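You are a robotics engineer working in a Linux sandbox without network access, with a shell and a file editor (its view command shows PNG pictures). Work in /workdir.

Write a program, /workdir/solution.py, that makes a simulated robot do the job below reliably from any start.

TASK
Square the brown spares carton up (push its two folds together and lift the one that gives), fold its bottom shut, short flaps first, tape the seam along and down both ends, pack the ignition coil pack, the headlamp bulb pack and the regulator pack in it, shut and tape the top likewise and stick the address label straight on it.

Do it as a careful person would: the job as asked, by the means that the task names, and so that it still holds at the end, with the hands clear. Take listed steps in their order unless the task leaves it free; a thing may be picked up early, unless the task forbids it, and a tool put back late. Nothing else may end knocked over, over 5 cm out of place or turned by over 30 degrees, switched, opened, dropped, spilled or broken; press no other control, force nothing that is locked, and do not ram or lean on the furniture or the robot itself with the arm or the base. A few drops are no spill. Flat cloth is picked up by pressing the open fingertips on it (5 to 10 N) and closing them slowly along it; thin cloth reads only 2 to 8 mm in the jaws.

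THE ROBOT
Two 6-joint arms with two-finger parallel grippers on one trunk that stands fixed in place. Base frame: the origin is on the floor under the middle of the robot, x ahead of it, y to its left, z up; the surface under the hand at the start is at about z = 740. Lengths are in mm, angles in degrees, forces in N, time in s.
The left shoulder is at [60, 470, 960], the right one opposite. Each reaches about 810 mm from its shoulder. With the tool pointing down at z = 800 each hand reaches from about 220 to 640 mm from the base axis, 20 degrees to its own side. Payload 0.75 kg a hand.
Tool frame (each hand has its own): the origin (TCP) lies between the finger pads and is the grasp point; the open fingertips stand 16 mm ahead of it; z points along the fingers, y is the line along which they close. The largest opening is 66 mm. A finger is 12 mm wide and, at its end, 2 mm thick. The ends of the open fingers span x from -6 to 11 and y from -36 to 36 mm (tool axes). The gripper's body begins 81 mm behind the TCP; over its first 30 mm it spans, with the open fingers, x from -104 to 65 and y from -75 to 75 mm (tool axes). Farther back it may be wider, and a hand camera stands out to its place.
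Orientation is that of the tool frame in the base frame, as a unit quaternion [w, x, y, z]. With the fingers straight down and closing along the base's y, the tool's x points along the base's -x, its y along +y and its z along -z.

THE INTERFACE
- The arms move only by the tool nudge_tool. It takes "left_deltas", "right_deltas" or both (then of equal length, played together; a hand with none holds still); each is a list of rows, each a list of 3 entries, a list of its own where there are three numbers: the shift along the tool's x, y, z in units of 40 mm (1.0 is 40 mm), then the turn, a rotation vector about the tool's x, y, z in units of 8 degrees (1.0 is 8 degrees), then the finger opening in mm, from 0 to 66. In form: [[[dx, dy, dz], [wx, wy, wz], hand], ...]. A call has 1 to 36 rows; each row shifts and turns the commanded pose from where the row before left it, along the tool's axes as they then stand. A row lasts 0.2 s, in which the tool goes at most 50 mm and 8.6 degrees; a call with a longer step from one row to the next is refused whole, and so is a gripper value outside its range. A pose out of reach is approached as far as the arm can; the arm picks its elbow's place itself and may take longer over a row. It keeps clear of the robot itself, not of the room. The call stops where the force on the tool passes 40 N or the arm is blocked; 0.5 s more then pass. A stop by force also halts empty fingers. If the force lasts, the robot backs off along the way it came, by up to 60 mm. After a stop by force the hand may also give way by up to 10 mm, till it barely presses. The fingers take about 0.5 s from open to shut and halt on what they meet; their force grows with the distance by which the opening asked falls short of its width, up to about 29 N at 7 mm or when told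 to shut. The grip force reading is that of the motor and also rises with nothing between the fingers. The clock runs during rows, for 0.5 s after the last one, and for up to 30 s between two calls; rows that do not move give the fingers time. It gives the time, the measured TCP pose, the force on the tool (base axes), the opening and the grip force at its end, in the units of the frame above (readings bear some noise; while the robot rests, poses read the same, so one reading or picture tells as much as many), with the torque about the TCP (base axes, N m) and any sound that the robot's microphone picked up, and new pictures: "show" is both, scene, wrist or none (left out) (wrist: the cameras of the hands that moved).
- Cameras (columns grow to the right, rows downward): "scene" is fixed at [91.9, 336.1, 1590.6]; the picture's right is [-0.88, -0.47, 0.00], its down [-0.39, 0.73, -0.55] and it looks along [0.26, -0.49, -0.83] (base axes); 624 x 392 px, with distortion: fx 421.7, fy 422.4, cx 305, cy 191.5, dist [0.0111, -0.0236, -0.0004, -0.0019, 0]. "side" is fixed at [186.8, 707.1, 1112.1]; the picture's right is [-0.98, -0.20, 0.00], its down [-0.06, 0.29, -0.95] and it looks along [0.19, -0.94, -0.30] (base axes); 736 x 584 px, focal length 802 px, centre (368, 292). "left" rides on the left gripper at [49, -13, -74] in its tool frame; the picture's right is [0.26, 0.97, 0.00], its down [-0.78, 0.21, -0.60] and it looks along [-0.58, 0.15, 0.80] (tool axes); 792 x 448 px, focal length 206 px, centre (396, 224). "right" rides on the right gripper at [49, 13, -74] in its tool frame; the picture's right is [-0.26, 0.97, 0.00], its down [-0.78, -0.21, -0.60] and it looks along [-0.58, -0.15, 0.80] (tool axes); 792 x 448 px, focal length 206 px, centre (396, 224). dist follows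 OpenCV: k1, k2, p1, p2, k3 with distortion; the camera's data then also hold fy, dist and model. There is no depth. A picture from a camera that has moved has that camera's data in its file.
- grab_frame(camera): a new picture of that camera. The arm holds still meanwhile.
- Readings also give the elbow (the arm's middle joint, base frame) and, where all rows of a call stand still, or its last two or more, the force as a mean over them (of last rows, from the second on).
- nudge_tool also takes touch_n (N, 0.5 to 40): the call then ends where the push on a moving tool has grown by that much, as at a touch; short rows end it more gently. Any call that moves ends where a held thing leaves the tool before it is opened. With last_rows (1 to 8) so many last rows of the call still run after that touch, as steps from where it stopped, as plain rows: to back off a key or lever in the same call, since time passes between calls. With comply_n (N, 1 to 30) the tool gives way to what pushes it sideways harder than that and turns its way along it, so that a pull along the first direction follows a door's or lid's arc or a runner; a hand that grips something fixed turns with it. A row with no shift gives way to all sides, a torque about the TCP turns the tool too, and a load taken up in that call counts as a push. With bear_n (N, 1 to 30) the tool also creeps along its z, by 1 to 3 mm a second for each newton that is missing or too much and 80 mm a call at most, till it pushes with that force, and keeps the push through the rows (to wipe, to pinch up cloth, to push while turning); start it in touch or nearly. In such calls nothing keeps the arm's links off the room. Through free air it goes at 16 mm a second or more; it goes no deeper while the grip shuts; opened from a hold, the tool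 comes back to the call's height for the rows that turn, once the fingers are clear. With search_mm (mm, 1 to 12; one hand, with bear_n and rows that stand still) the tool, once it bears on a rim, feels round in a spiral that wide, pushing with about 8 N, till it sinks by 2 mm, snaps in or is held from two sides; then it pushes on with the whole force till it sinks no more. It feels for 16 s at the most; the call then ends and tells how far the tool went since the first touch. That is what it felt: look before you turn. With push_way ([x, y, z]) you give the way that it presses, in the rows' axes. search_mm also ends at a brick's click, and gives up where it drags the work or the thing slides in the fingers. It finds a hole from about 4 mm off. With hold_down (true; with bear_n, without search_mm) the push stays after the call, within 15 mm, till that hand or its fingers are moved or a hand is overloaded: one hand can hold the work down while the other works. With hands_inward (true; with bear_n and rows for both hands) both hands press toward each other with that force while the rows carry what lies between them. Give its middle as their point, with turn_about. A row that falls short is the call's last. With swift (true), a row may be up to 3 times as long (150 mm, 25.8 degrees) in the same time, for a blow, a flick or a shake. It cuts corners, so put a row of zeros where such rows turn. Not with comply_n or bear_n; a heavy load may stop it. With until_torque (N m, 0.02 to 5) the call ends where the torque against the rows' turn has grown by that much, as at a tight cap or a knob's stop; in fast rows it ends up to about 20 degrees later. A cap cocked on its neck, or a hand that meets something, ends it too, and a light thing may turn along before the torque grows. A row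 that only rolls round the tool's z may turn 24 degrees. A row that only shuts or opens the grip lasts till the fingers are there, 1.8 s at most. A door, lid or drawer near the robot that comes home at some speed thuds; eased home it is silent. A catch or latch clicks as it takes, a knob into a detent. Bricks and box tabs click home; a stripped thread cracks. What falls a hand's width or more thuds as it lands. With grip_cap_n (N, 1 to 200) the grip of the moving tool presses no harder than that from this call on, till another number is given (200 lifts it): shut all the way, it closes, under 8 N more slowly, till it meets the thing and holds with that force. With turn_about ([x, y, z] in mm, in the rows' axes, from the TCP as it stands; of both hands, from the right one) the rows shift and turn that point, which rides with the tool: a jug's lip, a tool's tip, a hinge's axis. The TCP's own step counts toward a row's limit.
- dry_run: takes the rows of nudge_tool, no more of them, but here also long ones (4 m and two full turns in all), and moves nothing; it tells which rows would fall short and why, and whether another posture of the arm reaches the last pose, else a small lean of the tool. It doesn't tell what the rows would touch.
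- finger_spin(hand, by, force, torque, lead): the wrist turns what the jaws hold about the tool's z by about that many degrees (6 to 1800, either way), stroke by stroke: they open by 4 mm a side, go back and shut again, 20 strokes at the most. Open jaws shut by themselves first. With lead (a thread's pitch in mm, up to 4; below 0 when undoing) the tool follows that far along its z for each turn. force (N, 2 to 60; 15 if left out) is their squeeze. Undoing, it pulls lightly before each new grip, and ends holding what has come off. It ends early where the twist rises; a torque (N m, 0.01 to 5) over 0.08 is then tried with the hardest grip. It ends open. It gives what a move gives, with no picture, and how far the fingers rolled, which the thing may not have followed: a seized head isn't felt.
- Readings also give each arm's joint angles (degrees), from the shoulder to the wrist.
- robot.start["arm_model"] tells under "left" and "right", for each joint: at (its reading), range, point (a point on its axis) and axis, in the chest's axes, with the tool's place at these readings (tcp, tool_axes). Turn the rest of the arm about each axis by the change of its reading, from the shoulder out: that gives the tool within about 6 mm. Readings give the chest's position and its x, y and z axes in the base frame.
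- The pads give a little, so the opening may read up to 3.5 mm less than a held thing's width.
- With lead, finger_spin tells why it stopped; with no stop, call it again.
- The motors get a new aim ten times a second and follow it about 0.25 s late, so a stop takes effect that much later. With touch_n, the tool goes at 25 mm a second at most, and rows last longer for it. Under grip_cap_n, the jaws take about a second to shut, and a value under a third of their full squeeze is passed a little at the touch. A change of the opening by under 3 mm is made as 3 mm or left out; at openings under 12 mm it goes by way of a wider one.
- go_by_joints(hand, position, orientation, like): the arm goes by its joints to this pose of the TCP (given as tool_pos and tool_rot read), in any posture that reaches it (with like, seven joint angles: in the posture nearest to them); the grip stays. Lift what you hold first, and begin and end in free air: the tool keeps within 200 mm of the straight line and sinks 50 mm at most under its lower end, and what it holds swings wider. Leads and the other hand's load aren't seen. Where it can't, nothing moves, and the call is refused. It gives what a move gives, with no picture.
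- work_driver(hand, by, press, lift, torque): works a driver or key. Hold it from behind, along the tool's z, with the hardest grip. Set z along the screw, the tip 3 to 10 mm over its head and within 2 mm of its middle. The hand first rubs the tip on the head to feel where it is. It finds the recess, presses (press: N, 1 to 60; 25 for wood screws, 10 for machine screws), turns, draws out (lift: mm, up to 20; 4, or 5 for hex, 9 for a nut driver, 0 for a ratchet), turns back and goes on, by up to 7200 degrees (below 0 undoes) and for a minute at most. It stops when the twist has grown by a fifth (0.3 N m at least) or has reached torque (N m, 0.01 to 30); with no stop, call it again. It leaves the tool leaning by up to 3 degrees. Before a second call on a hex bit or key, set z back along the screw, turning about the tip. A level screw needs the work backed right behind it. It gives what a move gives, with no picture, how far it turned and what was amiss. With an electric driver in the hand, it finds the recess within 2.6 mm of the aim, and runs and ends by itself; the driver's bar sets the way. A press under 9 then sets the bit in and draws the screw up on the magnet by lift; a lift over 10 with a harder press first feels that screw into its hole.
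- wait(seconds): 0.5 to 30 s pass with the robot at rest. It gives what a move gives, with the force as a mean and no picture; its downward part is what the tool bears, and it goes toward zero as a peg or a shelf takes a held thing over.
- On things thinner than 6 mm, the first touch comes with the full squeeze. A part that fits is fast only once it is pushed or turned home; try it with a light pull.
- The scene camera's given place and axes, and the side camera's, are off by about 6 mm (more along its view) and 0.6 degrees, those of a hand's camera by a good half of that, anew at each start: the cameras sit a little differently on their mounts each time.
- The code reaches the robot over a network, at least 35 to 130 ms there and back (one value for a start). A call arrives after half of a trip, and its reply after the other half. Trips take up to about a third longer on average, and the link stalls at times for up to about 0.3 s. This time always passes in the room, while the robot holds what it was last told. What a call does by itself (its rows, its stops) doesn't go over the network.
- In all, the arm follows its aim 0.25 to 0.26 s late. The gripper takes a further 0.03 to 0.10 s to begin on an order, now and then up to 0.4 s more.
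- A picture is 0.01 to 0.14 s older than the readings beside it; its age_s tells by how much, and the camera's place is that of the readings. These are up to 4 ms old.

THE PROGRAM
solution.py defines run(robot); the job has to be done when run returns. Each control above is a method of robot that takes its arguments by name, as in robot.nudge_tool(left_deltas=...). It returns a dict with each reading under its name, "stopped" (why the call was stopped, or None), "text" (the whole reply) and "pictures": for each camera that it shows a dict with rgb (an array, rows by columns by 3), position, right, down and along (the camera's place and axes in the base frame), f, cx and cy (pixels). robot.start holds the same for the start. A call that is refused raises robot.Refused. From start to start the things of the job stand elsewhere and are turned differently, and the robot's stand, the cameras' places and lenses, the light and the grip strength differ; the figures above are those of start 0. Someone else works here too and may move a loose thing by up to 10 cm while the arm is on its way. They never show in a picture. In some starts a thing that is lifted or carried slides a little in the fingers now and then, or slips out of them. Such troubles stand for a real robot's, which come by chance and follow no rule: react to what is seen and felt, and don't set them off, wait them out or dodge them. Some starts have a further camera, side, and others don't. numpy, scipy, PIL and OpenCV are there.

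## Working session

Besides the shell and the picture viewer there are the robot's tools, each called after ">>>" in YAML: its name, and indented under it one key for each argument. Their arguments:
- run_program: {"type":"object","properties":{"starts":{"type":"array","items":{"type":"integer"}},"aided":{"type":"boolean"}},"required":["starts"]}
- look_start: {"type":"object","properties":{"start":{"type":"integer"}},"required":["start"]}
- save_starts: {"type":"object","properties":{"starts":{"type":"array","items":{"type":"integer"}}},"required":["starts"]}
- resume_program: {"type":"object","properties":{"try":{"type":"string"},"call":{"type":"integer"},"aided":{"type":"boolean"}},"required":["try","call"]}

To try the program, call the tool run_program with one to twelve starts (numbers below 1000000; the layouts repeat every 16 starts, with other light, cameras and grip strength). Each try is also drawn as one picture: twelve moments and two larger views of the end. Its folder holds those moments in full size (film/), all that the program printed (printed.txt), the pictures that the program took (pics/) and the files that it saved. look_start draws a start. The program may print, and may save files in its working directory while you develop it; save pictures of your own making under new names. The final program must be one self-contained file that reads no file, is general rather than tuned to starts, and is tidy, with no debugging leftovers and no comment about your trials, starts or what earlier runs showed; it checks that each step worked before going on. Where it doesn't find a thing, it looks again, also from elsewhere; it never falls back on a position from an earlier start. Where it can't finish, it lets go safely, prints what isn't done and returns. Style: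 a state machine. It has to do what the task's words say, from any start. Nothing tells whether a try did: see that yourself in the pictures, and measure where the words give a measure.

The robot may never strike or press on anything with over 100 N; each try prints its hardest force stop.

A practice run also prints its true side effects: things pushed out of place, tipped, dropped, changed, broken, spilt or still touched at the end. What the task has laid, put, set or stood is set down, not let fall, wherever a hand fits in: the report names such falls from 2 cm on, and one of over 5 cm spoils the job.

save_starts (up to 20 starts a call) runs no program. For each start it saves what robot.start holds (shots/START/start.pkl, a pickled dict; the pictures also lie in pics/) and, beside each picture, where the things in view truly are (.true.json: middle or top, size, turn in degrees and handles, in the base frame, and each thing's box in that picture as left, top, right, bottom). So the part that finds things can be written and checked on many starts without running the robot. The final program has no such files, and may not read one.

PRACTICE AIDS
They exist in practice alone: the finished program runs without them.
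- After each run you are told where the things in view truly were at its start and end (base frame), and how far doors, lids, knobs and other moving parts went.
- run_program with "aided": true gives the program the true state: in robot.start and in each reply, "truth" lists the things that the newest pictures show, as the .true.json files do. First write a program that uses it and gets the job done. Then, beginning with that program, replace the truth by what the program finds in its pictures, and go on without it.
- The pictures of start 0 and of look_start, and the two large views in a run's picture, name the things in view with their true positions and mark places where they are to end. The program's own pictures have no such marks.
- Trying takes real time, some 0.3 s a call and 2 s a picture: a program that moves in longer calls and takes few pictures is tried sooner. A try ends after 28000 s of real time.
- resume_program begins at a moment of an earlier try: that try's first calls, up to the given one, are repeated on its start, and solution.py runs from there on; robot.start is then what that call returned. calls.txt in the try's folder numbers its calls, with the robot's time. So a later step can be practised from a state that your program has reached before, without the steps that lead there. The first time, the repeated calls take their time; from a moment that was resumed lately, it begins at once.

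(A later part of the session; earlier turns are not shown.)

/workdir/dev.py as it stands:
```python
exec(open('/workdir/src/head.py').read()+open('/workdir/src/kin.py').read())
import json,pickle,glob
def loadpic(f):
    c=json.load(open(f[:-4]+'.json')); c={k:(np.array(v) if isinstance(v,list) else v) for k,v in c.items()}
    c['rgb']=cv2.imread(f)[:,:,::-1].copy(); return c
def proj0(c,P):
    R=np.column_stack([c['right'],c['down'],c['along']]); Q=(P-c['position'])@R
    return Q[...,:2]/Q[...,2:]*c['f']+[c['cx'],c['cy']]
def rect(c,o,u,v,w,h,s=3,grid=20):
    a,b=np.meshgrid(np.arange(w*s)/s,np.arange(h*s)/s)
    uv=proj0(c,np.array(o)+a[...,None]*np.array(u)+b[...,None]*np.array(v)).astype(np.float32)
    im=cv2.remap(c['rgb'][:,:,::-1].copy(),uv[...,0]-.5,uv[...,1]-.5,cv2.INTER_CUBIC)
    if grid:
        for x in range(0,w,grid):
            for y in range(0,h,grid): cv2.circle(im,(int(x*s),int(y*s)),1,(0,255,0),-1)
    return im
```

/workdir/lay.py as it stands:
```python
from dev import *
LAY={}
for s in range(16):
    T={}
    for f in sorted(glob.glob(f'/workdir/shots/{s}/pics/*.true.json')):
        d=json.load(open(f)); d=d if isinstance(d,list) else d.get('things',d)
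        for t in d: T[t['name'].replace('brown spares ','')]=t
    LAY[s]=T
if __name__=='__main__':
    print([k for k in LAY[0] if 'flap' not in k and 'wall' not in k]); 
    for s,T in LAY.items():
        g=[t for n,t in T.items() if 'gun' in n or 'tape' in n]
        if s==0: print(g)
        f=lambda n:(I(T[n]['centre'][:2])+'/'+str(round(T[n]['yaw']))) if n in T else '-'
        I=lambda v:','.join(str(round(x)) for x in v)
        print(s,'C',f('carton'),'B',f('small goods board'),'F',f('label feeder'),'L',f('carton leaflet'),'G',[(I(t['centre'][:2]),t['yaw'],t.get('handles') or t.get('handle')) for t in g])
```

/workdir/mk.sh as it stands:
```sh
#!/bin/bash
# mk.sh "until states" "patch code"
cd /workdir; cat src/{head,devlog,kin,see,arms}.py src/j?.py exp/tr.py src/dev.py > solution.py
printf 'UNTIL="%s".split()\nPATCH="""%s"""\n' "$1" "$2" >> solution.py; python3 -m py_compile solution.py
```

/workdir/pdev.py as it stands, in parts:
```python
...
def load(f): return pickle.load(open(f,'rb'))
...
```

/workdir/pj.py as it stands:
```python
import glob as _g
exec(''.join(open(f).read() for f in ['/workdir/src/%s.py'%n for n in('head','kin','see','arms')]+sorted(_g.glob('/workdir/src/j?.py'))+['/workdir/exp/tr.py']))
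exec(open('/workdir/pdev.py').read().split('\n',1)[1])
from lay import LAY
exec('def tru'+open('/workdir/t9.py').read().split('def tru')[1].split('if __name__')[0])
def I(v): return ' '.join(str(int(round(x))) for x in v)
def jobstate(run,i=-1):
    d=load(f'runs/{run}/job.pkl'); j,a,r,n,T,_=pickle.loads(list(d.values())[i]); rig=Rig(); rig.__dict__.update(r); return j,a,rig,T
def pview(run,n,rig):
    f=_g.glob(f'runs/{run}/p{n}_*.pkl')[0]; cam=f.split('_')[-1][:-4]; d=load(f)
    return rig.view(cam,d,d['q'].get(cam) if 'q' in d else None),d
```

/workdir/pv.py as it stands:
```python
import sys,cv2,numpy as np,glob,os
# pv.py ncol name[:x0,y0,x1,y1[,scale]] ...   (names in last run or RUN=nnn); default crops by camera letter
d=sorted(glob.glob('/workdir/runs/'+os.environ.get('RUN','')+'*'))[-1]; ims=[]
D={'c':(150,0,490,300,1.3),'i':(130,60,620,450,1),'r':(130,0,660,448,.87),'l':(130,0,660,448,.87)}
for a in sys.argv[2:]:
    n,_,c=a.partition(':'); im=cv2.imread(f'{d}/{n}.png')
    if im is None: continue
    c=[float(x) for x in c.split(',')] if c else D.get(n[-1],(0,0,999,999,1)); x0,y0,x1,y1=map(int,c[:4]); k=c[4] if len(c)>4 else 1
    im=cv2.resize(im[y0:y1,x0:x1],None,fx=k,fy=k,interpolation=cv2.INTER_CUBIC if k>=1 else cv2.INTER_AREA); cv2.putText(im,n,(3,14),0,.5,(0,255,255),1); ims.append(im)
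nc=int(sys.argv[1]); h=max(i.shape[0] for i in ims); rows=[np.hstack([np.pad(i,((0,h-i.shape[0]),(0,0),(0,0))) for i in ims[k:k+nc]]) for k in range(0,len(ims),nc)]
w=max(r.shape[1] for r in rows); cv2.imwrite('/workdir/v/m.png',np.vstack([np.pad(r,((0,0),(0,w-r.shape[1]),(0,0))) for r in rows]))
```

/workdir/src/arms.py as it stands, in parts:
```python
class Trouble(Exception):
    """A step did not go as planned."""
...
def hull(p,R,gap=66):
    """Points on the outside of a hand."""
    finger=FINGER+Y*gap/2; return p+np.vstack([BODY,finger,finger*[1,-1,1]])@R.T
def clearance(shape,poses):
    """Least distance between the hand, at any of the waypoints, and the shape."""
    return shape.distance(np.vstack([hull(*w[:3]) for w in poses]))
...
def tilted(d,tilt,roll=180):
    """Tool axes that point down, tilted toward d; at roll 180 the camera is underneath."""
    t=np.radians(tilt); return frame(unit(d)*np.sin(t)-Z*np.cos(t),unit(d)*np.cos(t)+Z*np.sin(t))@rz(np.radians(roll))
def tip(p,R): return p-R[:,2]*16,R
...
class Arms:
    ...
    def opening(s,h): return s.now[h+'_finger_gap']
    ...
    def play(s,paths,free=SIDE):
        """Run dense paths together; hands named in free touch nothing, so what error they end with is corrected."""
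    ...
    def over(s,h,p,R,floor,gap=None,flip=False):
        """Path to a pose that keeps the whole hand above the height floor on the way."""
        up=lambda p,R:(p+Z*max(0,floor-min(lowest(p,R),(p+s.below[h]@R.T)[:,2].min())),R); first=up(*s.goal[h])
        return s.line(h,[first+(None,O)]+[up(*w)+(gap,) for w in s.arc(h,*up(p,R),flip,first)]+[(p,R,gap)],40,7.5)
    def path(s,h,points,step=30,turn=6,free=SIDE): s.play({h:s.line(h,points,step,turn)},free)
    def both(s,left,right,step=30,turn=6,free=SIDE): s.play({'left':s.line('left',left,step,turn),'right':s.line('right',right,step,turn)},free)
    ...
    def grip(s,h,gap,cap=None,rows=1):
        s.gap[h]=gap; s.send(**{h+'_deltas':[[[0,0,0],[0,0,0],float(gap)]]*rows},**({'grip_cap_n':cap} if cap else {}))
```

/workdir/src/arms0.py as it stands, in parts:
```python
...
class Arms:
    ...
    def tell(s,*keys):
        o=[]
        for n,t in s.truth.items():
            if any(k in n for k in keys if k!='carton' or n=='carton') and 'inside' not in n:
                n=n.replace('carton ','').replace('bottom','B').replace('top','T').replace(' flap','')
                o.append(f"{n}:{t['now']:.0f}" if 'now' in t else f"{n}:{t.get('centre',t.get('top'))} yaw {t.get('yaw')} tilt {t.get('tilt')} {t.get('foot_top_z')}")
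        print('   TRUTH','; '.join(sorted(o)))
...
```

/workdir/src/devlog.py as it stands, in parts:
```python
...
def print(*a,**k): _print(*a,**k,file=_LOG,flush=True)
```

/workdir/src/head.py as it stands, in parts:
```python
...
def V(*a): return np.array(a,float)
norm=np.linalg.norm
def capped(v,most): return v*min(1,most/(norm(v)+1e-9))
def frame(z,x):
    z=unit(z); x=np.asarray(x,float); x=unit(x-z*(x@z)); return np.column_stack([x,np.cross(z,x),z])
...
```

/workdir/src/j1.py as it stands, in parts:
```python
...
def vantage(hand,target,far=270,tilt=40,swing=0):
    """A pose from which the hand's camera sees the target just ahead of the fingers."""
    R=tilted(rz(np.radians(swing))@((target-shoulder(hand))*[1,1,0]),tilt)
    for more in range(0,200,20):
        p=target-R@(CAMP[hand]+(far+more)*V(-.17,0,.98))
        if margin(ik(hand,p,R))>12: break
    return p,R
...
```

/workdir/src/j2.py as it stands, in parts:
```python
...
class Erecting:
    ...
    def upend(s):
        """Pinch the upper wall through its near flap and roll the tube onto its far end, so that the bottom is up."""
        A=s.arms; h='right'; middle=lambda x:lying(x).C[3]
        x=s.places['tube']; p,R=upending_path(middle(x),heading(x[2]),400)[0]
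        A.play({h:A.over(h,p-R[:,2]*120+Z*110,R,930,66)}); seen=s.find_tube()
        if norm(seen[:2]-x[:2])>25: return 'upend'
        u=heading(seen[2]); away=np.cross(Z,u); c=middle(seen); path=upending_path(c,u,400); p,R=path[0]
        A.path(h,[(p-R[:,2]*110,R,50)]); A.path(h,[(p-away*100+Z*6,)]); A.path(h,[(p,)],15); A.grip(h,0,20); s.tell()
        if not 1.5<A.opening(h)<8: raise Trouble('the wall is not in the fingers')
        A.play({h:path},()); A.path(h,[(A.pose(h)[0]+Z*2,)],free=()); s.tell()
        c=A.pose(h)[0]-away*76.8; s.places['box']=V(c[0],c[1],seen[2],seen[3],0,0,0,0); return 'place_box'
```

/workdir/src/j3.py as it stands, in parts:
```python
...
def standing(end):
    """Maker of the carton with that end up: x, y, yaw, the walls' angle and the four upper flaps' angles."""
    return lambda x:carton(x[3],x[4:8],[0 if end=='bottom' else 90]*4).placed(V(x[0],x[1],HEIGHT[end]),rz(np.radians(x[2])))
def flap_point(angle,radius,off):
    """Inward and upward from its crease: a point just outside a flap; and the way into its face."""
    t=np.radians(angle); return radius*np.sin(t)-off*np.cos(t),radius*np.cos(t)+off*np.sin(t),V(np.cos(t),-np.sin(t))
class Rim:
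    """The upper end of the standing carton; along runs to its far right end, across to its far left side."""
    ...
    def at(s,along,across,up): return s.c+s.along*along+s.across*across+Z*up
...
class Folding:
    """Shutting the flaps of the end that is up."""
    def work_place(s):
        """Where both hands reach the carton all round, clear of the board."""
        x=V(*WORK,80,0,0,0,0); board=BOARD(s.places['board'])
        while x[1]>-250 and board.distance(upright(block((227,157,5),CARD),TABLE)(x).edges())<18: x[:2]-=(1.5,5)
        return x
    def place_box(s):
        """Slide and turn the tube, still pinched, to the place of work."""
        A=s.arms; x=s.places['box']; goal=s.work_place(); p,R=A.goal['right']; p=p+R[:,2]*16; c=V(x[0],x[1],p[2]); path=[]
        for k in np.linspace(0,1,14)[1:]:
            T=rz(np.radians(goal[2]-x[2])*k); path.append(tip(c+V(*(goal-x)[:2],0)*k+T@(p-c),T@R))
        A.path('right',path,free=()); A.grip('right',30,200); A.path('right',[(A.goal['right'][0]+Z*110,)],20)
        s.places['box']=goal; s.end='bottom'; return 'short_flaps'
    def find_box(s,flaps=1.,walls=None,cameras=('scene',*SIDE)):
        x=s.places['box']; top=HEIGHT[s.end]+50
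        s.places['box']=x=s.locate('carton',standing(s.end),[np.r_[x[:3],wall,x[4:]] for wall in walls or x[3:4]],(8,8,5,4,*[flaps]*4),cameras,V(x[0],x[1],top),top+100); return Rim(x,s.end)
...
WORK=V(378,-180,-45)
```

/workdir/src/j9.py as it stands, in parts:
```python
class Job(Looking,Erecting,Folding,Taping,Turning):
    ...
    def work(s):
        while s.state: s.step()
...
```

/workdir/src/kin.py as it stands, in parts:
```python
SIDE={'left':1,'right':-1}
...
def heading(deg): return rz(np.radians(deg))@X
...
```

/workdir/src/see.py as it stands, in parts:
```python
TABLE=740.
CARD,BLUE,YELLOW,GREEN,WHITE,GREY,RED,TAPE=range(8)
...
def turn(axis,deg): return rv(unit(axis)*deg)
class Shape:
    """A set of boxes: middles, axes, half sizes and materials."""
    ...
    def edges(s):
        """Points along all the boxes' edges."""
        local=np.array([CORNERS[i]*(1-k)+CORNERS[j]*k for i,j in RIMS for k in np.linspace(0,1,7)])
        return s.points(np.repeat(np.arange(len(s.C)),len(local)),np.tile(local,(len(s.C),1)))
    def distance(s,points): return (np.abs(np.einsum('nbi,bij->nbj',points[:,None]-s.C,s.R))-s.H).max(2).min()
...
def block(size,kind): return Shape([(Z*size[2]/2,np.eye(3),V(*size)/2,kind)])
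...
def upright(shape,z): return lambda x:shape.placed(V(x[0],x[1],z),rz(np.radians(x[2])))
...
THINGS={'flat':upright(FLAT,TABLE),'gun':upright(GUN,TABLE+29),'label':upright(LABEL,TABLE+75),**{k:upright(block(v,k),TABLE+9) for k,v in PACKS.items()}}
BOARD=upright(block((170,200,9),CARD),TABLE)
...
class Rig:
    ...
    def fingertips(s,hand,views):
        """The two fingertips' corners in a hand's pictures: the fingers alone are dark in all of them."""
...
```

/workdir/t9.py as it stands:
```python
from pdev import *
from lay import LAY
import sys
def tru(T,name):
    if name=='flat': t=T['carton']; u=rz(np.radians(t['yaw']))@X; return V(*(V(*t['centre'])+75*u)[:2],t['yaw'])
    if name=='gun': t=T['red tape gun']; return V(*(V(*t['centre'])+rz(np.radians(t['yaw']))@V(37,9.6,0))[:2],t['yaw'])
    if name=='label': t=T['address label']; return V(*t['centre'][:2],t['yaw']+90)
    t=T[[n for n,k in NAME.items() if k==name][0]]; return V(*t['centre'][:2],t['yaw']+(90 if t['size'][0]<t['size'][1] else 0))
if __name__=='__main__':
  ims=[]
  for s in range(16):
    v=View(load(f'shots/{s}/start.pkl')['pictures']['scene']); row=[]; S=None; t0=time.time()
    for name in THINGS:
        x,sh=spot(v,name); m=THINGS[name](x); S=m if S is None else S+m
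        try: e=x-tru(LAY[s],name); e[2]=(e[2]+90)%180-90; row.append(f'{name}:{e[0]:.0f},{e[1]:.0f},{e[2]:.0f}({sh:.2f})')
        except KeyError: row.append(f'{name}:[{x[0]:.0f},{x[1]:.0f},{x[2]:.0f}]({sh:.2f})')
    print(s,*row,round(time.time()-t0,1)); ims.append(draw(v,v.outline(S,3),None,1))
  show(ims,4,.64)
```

>>> resume_program:
  try: "088_start10"
  call: 218
  aided: true

```text
start 10: the program ran to its end; ended at 433 s after 40 calls; force stops 0; side effects: none; picture: runs/091_start10/film.png
truly, at the start (base frame, mm): brown spares carton middle [472.0, -208.0, 742.0], turned -94.0 degrees; ignition coil pack middle [372.0, 110.0, 770.0], turned -75.0 degrees; brown spares carton inside top [428.0, -205.0, 818.0], turned -94.0 degrees; headlamp bulb pack middle [356.0, -6.0, 771.0], turned -75.0 degrees; regulator pack middle [443.0, 17.0, 767.0], turned -75.0 degrees; address label middle [567.0, 110.0, 815.0], turned -80.0 degrees; brown spares carton back bottom flap middle [374.0, -352.0, 751.0], turned to 0.0 degrees (shut 90.0, open 0.0); small goods board middle [389.0, 44.0, 744.0], turned -75.0 degrees; brown spares carton front bottom flap middle [384.0, -202.0, 742.0], turned to 0.0 degrees (shut 90.0, open 0.0); brown spares carton back wall middle [463.0, -358.0, 751.0], turned to 178.0 degrees (shut 90.0, open 0.0); brown spares carton left bottom flap middle [390.0, -168.0, 748.0], turned to 0.0 degrees (shut 90.0, open 0.0); brown spares carton left wall middle [475.0, -173.0, 748.0], turned to 2.0 degrees (shut 90.0, open 0.0); brown spares carton back top flap middle [551.0, -364.0, 751.0], turned to 0.0 degrees (shut 90.0, open 0.0); brown spares carton front top flap middle [561.0, -214.0, 742.0], turned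 to 0.0 degrees (shut 90.0, open 0.0); brown spares carton left top flap middle [559.0, -179.0, 748.0], turned to 0.0 degrees (shut 90.0, open 0.0); label feeder middle [593.0, 115.0, 777.0], turned -80.0 degrees
truly, at the end (base frame, mm): brown spares carton middle [378.0, -256.0, 866.0], turned -11.0 degrees; ignition coil pack middle [372.0, 110.0, 770.0], turned -75.0 degrees; brown spares carton inside top [392.0, -181.0, 911.0], turned -11.0 degrees; headlamp bulb pack middle [358.0, -7.0, 771.0], turned -75.0 degrees; regulator pack middle [443.0, 17.0, 767.0], turned -75.0 degrees; address label middle [567.0, 110.0, 815.0], turned -80.0 degrees; brown spares carton back wall middle [413.0, -106.0, 866.0], turned to 92.5 degrees (shut 90.0, open 0.0); brown spares carton back bottom flap middle [406.0, -144.0, 917.0], turned to 90.4 degrees (shut 90.0, open 0.0); brown spares carton front bottom flap middle [385.0, -219.0, 917.0], turned to 90.3 degrees (shut 90.0, open 0.0); brown spares carton front top flap middle [378.0, -256.0, 778.0], turned to -0.2 degrees (shut 90.0, open 0.0); brown spares carton back top flap middle [413.0, -107.0, 778.0], turned to 0.9 degrees (shut 90.0, open 0.0); brown spares carton left bottom flap middle [323.0, -169.0, 910.0], turned to 94.2 degrees (shut 90.0, open 0.0); brown spares carton right bottom flap middle [468.0, -193.0, 909.0], turned to 96.0 degrees (shut 90.0, open 0.0); brown spares carton left wall middle [286.0, -160.0, 866.0], turned to 87.5 degrees (shut 90.0, open 0.0); brown spares carton right wall middle [505.0, -202.0, 866.0], turned to 87.5 degrees (shut 90.0, open 0.0); brown spares carton left top flap middle [286.0, -160.0, 782.0], turned to 0.0 degrees (shut 90.0, open 0.0)
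truly, parts that move: brown spares carton back bottom flap turns from 90 (shut) to 0 (open) degrees: 0 at the start, 0 to 90.5 on the way, 90.4 at the end; brown spares carton front bottom flap turns from 90 (shut) to 0 (open) degrees: 0 at the start, 0 to 90.4 on the way, 90.3 at the end; brown spares carton back wall turns from 90 (shut) to 0 (open) degrees: 178 at the start, 92.5 to 178 on the way, 92.5 at the end; brown spares carton left bottom flap turns from 90 (shut) to 0 (open) degrees: 0 at the start, 0 to 94.4 on the way, 94.2 at the end; brown spares carton left wall turns from 90 (shut) to 0 (open) degrees: 2 at the start, 2 to 87.5 on the way, 87.5 at the end; brown spares carton back top flap turns from 90 (shut) to 0 (open) degrees: 0 at the start, 0 to 1.7 on the way, 0.9 at the end; brown spares carton front top flap turns from 90 (shut) to 0 (open) degrees: 0 at the start, -1.9 to 0 on the way, -0.2 at the end; brown spares carton left top flap turns from 90 (shut) to 0 (open) degrees: 0 at the start, 0 to 0 on the way, 0 at the end
```

```bash
cd /workdir; cut -c1-200 runs/091_*/log.txt | sed 's/ B [-0-9/]* T [-0-9/]* |/ |/'
```

```text
resumed (np.float64(0.20000000000004547), '/workdir/runs/088_start10/job.pkl')
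== g call 218 t=352 real=0
   found 222 [391.7, -183.9, -10.6, 86.3, 87.2, 89.7, 90.0, 90.0] [0.9 0.8] 0.47
== k call 223 t=363 real=12
0 4 160
   T k0_4 c 387 -181 884 l -10/-0 hz -1.00 th 88 | l e -2 -1 -9 f -2 -5 2 g0 r e -2 0 -1 f 4 8 1 g66
0 12 162
   T k0_12 c 388 -184 881 l -11/-0 hz -0.99 th 88 | l e 0 -2 -5 f -2 -5 1 g0 r e -2 0 1 f 4 9 0 g66
0 17 162
   T k0_17 c 389 -184 881 l -11/-0 hz -0.99 th 88 | l e 0 -2 -6 f -2 -5 2 g0 r e -1 0 0 f 2 8 0 g66
-90 0 158
   T k-90_0 c 391 -180 891 l -11/-1 hz -1.00 th 88 | l e -1 -2 -3 f -2 -6 0 g0 r e -2 1 -2 f 3 7 3 g66
-180 -8 160
   T k-180_-8 c 390 -183 882 l -10/-0 hz -1.00 th 88 | l e 0 -1 -4 f -2 -6 0 g0 r e -3 1 -1 f 5 8 1 g66
-180 -13 160
   T k-180_-13 c 391 -184 883 l -10/-0 hz -0.99 th 88 | l e -1 -2 -2 f -2 -6 0 g0 r e -2 0 1 f 4 9 0 g66
-180 -18 160
   T k-180_-18 c 395 -182 866 l -10/-0 hz -1.00 th 87 | l e -1 -3 1 f -1 -8 -1 g0 r e -3 1 0 f 4 8 0 g66
== end call 258 t=432 real=118
```

```bash
cd /workdir
cat > src/j5.py <<'E'

def pad(x,z,roll=0,push=0,off=0,lift=0):
    """The right hand with its fingertips flat on a long wall, where they hold; the carton is rolled that far end over end."""
    d=heading(x[2]+90); up=turn(d,roll)@Z; t=np.radians(10*np.cos(np.radians(roll))); R=frame(d*np.cos(t)-up*np.sin(t),up)
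    return tip(V(x[0],x[1],z)-d*(80+off)-R[:,0]*2,R)+(66,d*push+Z*lift)
def pivot(x,z,push=0,off=0):
    """The shut left hand on the opposite wall, which turns on its fingertips."""
    d=heading(x[2]-90); return tip(V(x[0],x[1],z+10)-d*(82.5+off),tilted(d,45))+(0,d*push)
def on_lid(hand,x,up,push=0,drag=O):
    """Waypoint of shut fingertips on a flap of the taped bottom."""
    R=tilted(heading(-65),45) if hand=='left' else tilted(heading(x[2]/2+70),15)
    return tip(Rim(x,'bottom').at(-65*SIDE[hand],45*SIDE[hand],up+(7 if hand=='left' else 4)),R)+(0,drag-Z*push)
GRIP_HIGH,GRIP_LOW=845,813.5
class Turning:
    """Turning the carton onto its taped bottom."""
    def turning_place(s):
        """Where the carton is clear of the board and the level right hand is clear of the gun."""
        gun=THINGS['gun'](s.places['gun']); board=BOARD(s.places['board'])
        def room(x): return min(22,clearance(gun,[pad(x,z,roll,0,off) for z,roll in((GRIP_HIGH,0),(GRIP_LOW,180)) for off in(0,15,30)]),board.distance(footprint(x))-5)
        return max((V(380,y,0) for y in sorted(range(-220,-60,10),key=lambda y:abs(y+180))),key=room)
    def swing(s):
        """Slide the carton round under two fingertips until each hand faces a long wall."""
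        A=s.arms; x=s.places['box']; old=x[:2]; goal=np.r_[s.turning_place(),x[3:]]
        A.play({h:A.over(h,*on_lid(h,x,90)[:2],960,66) for h in SIDE}); s.find_box(1); x=s.places['box']; s.tell()
        if norm(x[:2]-old)>25: return 'swing'
        drag={h:capped(on_lid(h,x+(goal-x)*.6,0)[0]-on_lid(h,x+(goal-x)*.4,0)[0],2.5) for h in SIDE}
        A.both(*[[on_lid(h,x,50),on_lid(h,x,10)] for h in SIDE],15); A.both(*[[on_lid(h,x,0),on_lid(h,x,0,7)] for h in SIDE],5,free=())
        A.both(*[[on_lid(h,x+(goal-x)*k,0,7,drag[h]) for k in np.linspace(0,1.04,16)] for h in SIDE],free=()); s.tell('w',('scene','side'))
        A.both(*[[(None,None,None,O),on_lid(h,goal,50)] for h in SIDE],15,free=()); x[:3]=goal[:3]; return 'flip'
    def flip(s):
        """Press both long walls, lift the carton, roll it by half a turn and set it down."""
        A=s.arms; x=s.places['box']; goal=s.turning_place(); both=lambda z,roll,*w:(pivot(x,z,*w[:2]),pad(x,z,roll,*w))
        A.play({h:A.over(h,*w[:2],floor,66) for h,w,floor in zip(SIDE,both(975,0,0,30),(945,880))}); s.find_box(1); x=s.places['box']; s.tell('f0',('scene','side'))
        if norm(x[:2]-goal[:2])>25 or abs(x[2])>15: return 'swing'
        A.both(*zip(both(890,0,0,25),both(GRIP_HIGH,0,0,10)),20)
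        A.both(*zip(both(GRIP_HIGH,0),both(GRIP_HIGH,0,9)),4,free=()); s.tell('f1',('scene','side'))
        A.both(*zip(*[both(np.interp(k,(0,.25,.75,1),(GRIP_HIGH,920,920,GRIP_LOW+12)),np.interp(k,(.15,.85),(0,180)),9,0,.9) for k in np.linspace(0,1,36)]),30,8,free=()); s.tell('f2',('scene','side'))
        A.both(*zip(both(GRIP_LOW-3,180,9,0,-2)),2,free=()); s.tell('f3',('scene','side'))
        A.both(*zip(both(GRIP_LOW-3,180,0,2),both(GRIP_LOW+5,180,0,25),both(975,180,0,50)),15,free=())
        s.end='top'; s.places['box']=V(*x[:3],90,0,0,0,0); return 'shift_box'
    def shift_box(s):
        """Pinch the near long wall through its flap, to draw the carton to the place of work."""
        A=s.arms; h='right'; rim=Rim(s.places['box'],s.end); old=rim.c; pinch=lambda up:tip(rim.at(0,-76.8,up),frame(-Z,rim.along))+(50,)
        A.play({h:A.over(h,*pinch(125)[:2],rim.c[2]+95,50),'left':A.over('left',*vantage('left',rim.c,400),rim.c[2]+95,66)}); rim=s.find_box(3); s.tell('f4',('scene','side'))
        if norm(rim.c-old)>25: return 'shift_box'
        A.path(h,[pinch(95)]); A.path(h,[pinch(0)],15); A.grip(h,0,20); s.tell()
        if not 1.5<A.opening(h)<8: raise Trouble('the wall is not in the fingers')
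        return 'place_box'
E
python3 - <<'E'
import re
f='/workdir/src/j3.py'; s=open(f).read()
s=s.replace("board.distance(upright(block((227,157,5),CARD),TABLE)(x).edges())<18","board.distance(footprint(x))<18")
s=s.replace("def flap_point(","def footprint(x): return upright(block((227,157,5),CARD),TABLE)(x).edges()\ndef flap_point(")
s=s.replace("s.places['box']=goal; s.end='bottom'; return 'short_flaps'","x[:3]=goal[:3]; return 'short_flaps' if s.end=='bottom' else 'pack'")
s=s.replace("goal=s.work_place(); p,R=A.goal['right']","goal=np.r_[s.work_place(),x[3:]]; p,R=A.goal['right']").replace("x=V(*WORK,80,0,0,0,0); board","x=WORK.copy(); board")
open(f,'w').write(s)
f='/workdir/src/j2.py'; s=open(f).read()
s=s.replace("seen[3],0,0,0,0); return 'place_box'","seen[3],0,0,0,0); s.end='bottom'; return 'place_box'"); open(f,'w').write(s)
E
python3 mock.py 088 -1 flip 3; ./mk.sh 'pack' "JOB.state='flip'"; python3 - <<'E'
from pj import *
L=load('lay.pkl')
class S: pass
for k in range(16):
    s=S(); s.places=dict(L[k]); 
    b=L[k][1]; c=np.mean([L[k][i][:2] for i in(2,3)],0); s.places['board']=V(*(c+(b[:2]-c)*.37),b[2]); print(k,I(s.places['board']),I(Turning.turning_place(s)),I(Folding.work_place(s)))
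E
```

```text
flip | A.both(*zip(*[both(np.interp(k,(0,.25,.75,1),(GRIP_HIGH,920,920,GRIP_LOW+12)),np.interp(k,(.15,.85),(0,180)),9,0,.9) for k in np.l
both | def both(s,left,right,step=30,turn=6,free=SIDE): s.play({'left':s.line('left',left,step,turn),'right':s.line('right',right,step,tu
play | aims={h:s.commands(h,v) for h,v in paths.items()}
commands | 
commands | if margin(n)<0: raise Trouble(f'the {h} hand cannot reach {np.round(w[0])}')
Trouble('the right hand cannot reach [ 378. -291.  924.]')
0 332 130 0 380 -130 0 378 -180 -45
1 380 211 6 380 -180 0 378 -180 -45
2 392 151 -2 380 -170 0 378 -180 -45
3 382 180 0 380 -180 0 378 -180 -45
4 353 256 -14 380 -110 0 378 -180 -45
5 391 193 -6 380 -160 0 378 -180 -45
6 332 180 0 380 -180 0 378 -180 -45
7 407 188 82 380 -100 0 378 -180 -45
8 338 172 -7 380 -180 0 378 -180 -45
9 383 148 -8 380 -180 0 378 -180 -45
10 389 44 15 380 -180 0 363 -230 -45
11 333 154 -3 380 -180 0 378 -180 -45
12 382 109 3 380 -180 0 378 -180 -45
13 379 109 -10 380 -180 0 378 -180 -45
14 382 180 0 380 -70 0 378 -180 -45
15 399 201 -25 380 -140 0 378 -180 -45
```

```bash
cd /workdir; sed -i 's/up=turn(d,roll)@Z; t=np.radians(10/up=turn(d,-roll)@Z; t=np.radians(10/' src/j5.py; sed -i 's/board.distance(footprint(x))<18/board.distance(footprint(x))<8/' src/j3.py; echo "    def pack(s): return None" >> src/j5.py; python3 mock.py 088 -1 flip 3; ./mk.sh 'pack' "JOB.state='flip'"
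```

```text
flip calls 6 t 25 {'left': 20, 'jump': 12, 'stand': 93, 'right': 9}
   warn: the wall is not in the fingers
shift_box calls 10 t 33 {'right': 27, 'jump': 11, 'stand': 99, 'left': 40}
place_box calls 13 t 38 {'right': 30, 'jump': 4, 'stand': 60}
```

>>> resume_program:
  try: "088_start10"
  call: 218
  aided: true

```text
start 10: the program ran to its end; ended at 400 s after 30 calls; force stops 0; side effects: none; picture: runs/092_start10/film.png
truly, at the start (base frame, mm): brown spares carton middle [472.0, -208.0, 742.0], turned -94.0 degrees; ignition coil pack middle [372.0, 110.0, 770.0], turned -75.0 degrees; brown spares carton inside top [428.0, -205.0, 818.0], turned -94.0 degrees; headlamp bulb pack middle [356.0, -6.0, 771.0], turned -75.0 degrees; regulator pack middle [443.0, 17.0, 767.0], turned -75.0 degrees; address label middle [567.0, 110.0, 815.0], turned -80.0 degrees; brown spares carton back bottom flap middle [374.0, -352.0, 751.0], turned to 0.0 degrees (shut 90.0, open 0.0); small goods board middle [389.0, 44.0, 744.0], turned -75.0 degrees; brown spares carton front bottom flap middle [384.0, -202.0, 742.0], turned to 0.0 degrees (shut 90.0, open 0.0); brown spares carton back wall middle [463.0, -358.0, 751.0], turned to 178.0 degrees (shut 90.0, open 0.0); brown spares carton left bottom flap middle [390.0, -168.0, 748.0], turned to 0.0 degrees (shut 90.0, open 0.0); brown spares carton left wall middle [475.0, -173.0, 748.0], turned to 2.0 degrees (shut 90.0, open 0.0); brown spares carton back top flap middle [551.0, -364.0, 751.0], turned to 0.0 degrees (shut 90.0, open 0.0); brown spares carton front top flap middle [561.0, -214.0, 742.0], turned to 0.0 degrees (shut 90.0, open 0.0); brown spares carton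 left top flap middle [559.0, -179.0, 748.0], turned to 0.0 degrees (shut 90.0, open 0.0); label feeder middle [593.0, 115.0, 777.0], turned -80.0 degrees
truly, at the end (base frame, mm): brown spares carton middle [312.0, -272.0, 792.0], turned 135.0 degrees; ignition coil pack middle [372.0, 110.0, 770.0], turned -75.0 degrees; brown spares carton inside top [366.0, -218.0, 748.0], turned 135.0 degrees; headlamp bulb pack middle [358.0, -7.0, 771.0], turned -75.0 degrees; regulator pack middle [443.0, 17.0, 767.0], turned -75.0 degrees; address label middle [567.0, 110.0, 815.0], turned -80.0 degrees; brown spares carton front top flap middle [312.0, -272.0, 881.0], turned to -0.4 degrees (shut 90.0, open 0.0); brown spares carton right top flap middle [285.0, -137.0, 877.0], turned to -0.0 degrees (shut 90.0, open 0.0); brown spares carton left top flap middle [443.0, -294.0, 877.0], turned to 0.0 degrees (shut 90.0, open 0.0); brown spares carton back top flap middle [415.0, -160.0, 881.0], turned to 1.3 degrees (shut 90.0, open 0.0); brown spares carton right wall middle [285.0, -136.0, 792.0], turned to 87.5 degrees (shut 90.0, open 0.0); brown spares carton left wall middle [443.0, -294.0, 792.0], turned to 87.5 degrees (shut 90.0, open 0.0); brown spares carton front bottom flap middle [339.0, -245.0, 742.0], turned to 90.3 degrees (shut 90.0, open 0.0); brown spares carton back wall middle [416.0, -159.0, 792.0], turned to 92.5 degrees (shut 90.0, open 0.0); brown spares carton right bottom flap middle [313.0, -162.0, 748.0], turned to 94.0 degrees (shut 90.0, open 0.0); brown spares carton left bottom flap middle [415.0, -269.0, 747.0], turned to 91.5 degrees (shut 90.0, open 0.0)
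truly, parts that move: brown spares carton back bottom flap turns from 90 (shut) to 0 (open) degrees: 0 at the start, 0 to 90.5 on the way, 90.4 at the end; brown spares carton front bottom flap turns from 90 (shut) to 0 (open) degrees: 0 at the start, 0 to 90.4 on the way, 90.3 at the end; brown spares carton back wall turns from 90 (shut) to 0 (open) degrees: 178 at the start, 92.5 to 178 on the way, 92.5 at the end; brown spares carton left bottom flap turns from 90 (shut) to 0 (open) degrees: 0 at the start, 0 to 94.4 on the way, 91.5 at the end; brown spares carton left wall turns from 90 (shut) to 0 (open) degrees: 2 at the start, 2 to 87.5 on the way, 87.5 at the end; brown spares carton back top flap turns from 90 (shut) to 0 (open) degrees: 0 at the start, 0 to 1.7 on the way, 1.3 at the end; brown spares carton front top flap turns from 90 (shut) to 0 (open) degrees: 0 at the start, -0.8 to 0 on the way, -0.4 at the end; brown spares carton left top flap turns from 90 (shut) to 0 (open) degrees: 0 at the start, 0 to 0 on the way, 0 at the end
```

```bash
cd /workdir; cut -c1-200 runs/092_*/log.txt | sed 's/ B [-0-9/]* T [-0-9/]* |/ |/'; python3 pv.py 3 f1i f3i f4i f1c f3c f4c
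```

```text
resumed (np.float64(0.20000000000004547), '/workdir/runs/088_start10/job.pkl')
== flip call 218 t=352 real=0
   found 222 [391.2, -183.9, -11.0, 86.0, 88.0, 89.6, 90.0, 90.0] [1.  0.9] 0.45
   T f0 c 391 -180 866 l -11/-0 hz -1.00 th 88 | l e 2 1 -7 f 0 1 1 g66 r e -2 0 -1 f 0 0 0 g66
   T f1 c 393 -180 866 l -11/-0 hz -1.00 th 88 | l e 0 -1 1 f -1 -11 0 g0 r e 2 1 0 f 0 6 0 g66
   T f2 c 390 -181 806 l 169/-0 hz 1.00 th 88 | l e 1 -2 5 f -2 -8 -2 g0 r e 2 -1 3 f 4 10 -1 g66
   T f3 c 390 -180 794 l 169/0 hz 1.00 th 88 | l e 2 -2 4 f -2 -8 -1 g0 r e 2 0 3 f 3 9 -4 g66
== shift_box call 235 t=381 real=42
   found 239 [390.6, -187.4, -11.1, 91.7, 0.5, 1.8, -0.1, 1.5] [1.  0.9] 0.55
   T f4 c 389 -181 792 l 169/-0 hz 1.00 th 88 | l e 1 1 0 f 0 1 0 g66 r e -1 -1 -1 f 0 0 1 g50
   T  c 388 -184 792 l 169/0 hz 1.00 th 88 | l e 0 2 0 f 0 1 0 g66 r e 0 -1 -1 f -1 0 2 g3
== place_box call 244 t=394 real=56
== pack call 248 t=400 real=64
== end call 248 t=400 real=64
```

View /workdir/v/m.png

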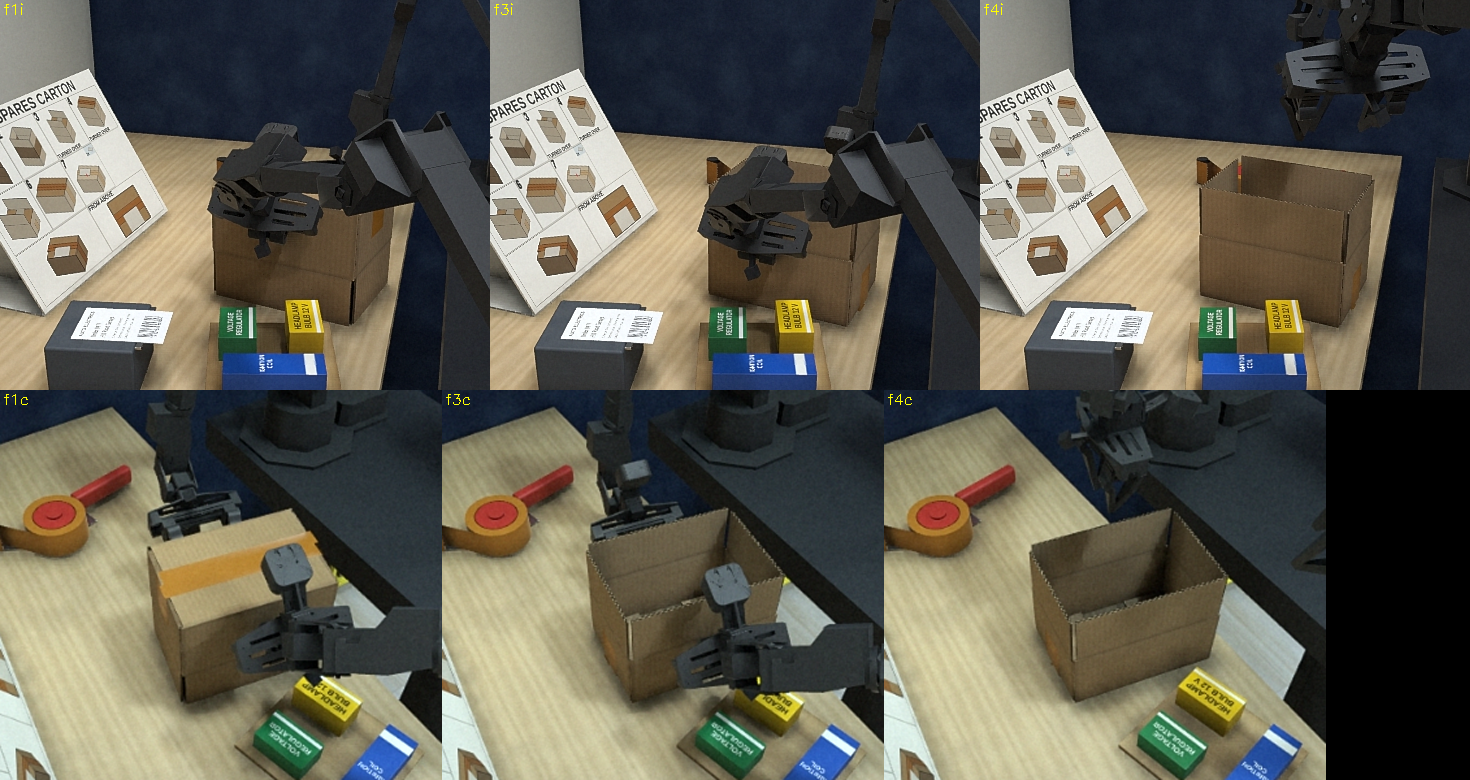

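```bash
cd /workdir
cat > o13.py <<'E'
from pj import *
x=V(0,0,0,90,0,0,0,0); C=standing('top')(x)
def dense(p,R,gap):
    P=hull(p,R,gap); rail=np.array([(a,y,z) for y in range(-75,76,15) for a,z in((-19,-81),(19,-81),(-30,-108),(30,-108),(-25,-95),(25,-95))])
    blk=np.array([(a,y,z) for y in(-24,0,24) for a,z in zip(np.linspace(-30,-104,8),[-108,-108,-108,-106,-102,-98,-101,-105])])
    return np.vstack([P,p+rail@R.T,p+blk@R.T])
W=Shape([b for b in C.boxes if b[0][2]>760])
for depth in(13,17,21):
  for tilt in(14,17,20,23,26):
    out=[]
    for across in(5,10,15,20,25,30,35):
        poses=[tip(V(-29,across,789-depth+u),tilted(Y,tilt)) for u in range(0,150,6)]
        out.append(min(W.distance(dense(*w,60)) for w in poses))
    print(depth,tilt,I(out))
E
python3 o13.py; python3 - <<'E'
import json
for t in json.load(open('/workdir/shots/0/pics/000_scene.true.json')) if 0 else []: pass
E
ls shots/0/pics | head -3; python3 - <<'E'
import json,glob
f=glob.glob('/workdir/shots/0/pics/*scene.true.json')[0]; d=json.load(open(f)); d=d if isinstance(d,list) else d.get('things',d)
for t in d:
    if 'carton' not in t['name'] or 'inside' in t['name']: print({k:v for k,v in t.items() if k!='box'})
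E
```

```text
13 14 1 1 -1 0 -1 3 -2
13 17 2 0 2 0 2 -1 2
13 20 -1 4 -1 3 2 0 -1
13 23 1 1 2 -1 4 5 2
13 26 -1 -1 3 0 1 1 2
17 14 -2 1 -1 0 -1 3 -2
17 17 2 0 1 0 2 -1 2
17 20 -1 4 -1 3 2 -1 -1
17 23 1 1 2 -1 3 5 0
17 26 -1 -1 3 0 1 -1 2
21 14 -2 1 -1 0 -1 3 -2
21 17 2 0 1 0 2 -1 2
21 20 -1 4 -1 -1 2 -1 -1
21 23 1 1 2 -1 0 2 0
21 26 -1 -1 3 0 1 -1 2
000_left.json
000_left.png
000_left.true.json
{'name': 'ignition coil pack', 'centre': [332.0, 198.0, 770.0], 'size': [45.0, 125.0, 42.0], 'yaw': -90.0, 'tilt': 0, 'foot_top_z': [749.0, 791.0]}
{'name': 'brown spares carton inside', 'top': [342.0, -150.0, 818.0], 'size': [208.0, 138.0], 'yaw': -90.0}
{'name': 'headlamp bulb pack', 'centre': [287.0, 90.0, 771.0], 'size': [85.0, 45.0, 45.0], 'yaw': -90.0, 'tilt': 0, 'foot_top_z': [749.0, 794.0]}
{'name': 'regulator pack', 'centre': [377.0, 90.0, 767.0], 'size': [80.0, 50.0, 36.0], 'yaw': -90.0, 'tilt': 0, 'foot_top_z': [749.0, 785.0]}
{'name': 'address label', 'centre': [506.0, 120.0, 815.0], 'size': [76.0, 114.0, 0.0], 'yaw': -90.0, 'tilt': 0, 'foot_top_z': [814.0, 816.0]}
{'name': 'small goods board', 'centre': [332.0, 130.0, 744.0], 'size': [200.0, 170.0, 9.0], 'yaw': -90.0, 'tilt': 0, 'foot_top_z': [740.0, 749.0]}
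{'name': 'label feeder', 'centre': [532.0, 120.0, 777.0], 'size': [120.0, 118.0, 75.0], 'yaw': -90.0, 'tilt': 0, 'foot_top_z': [740.0, 815.0]}
```

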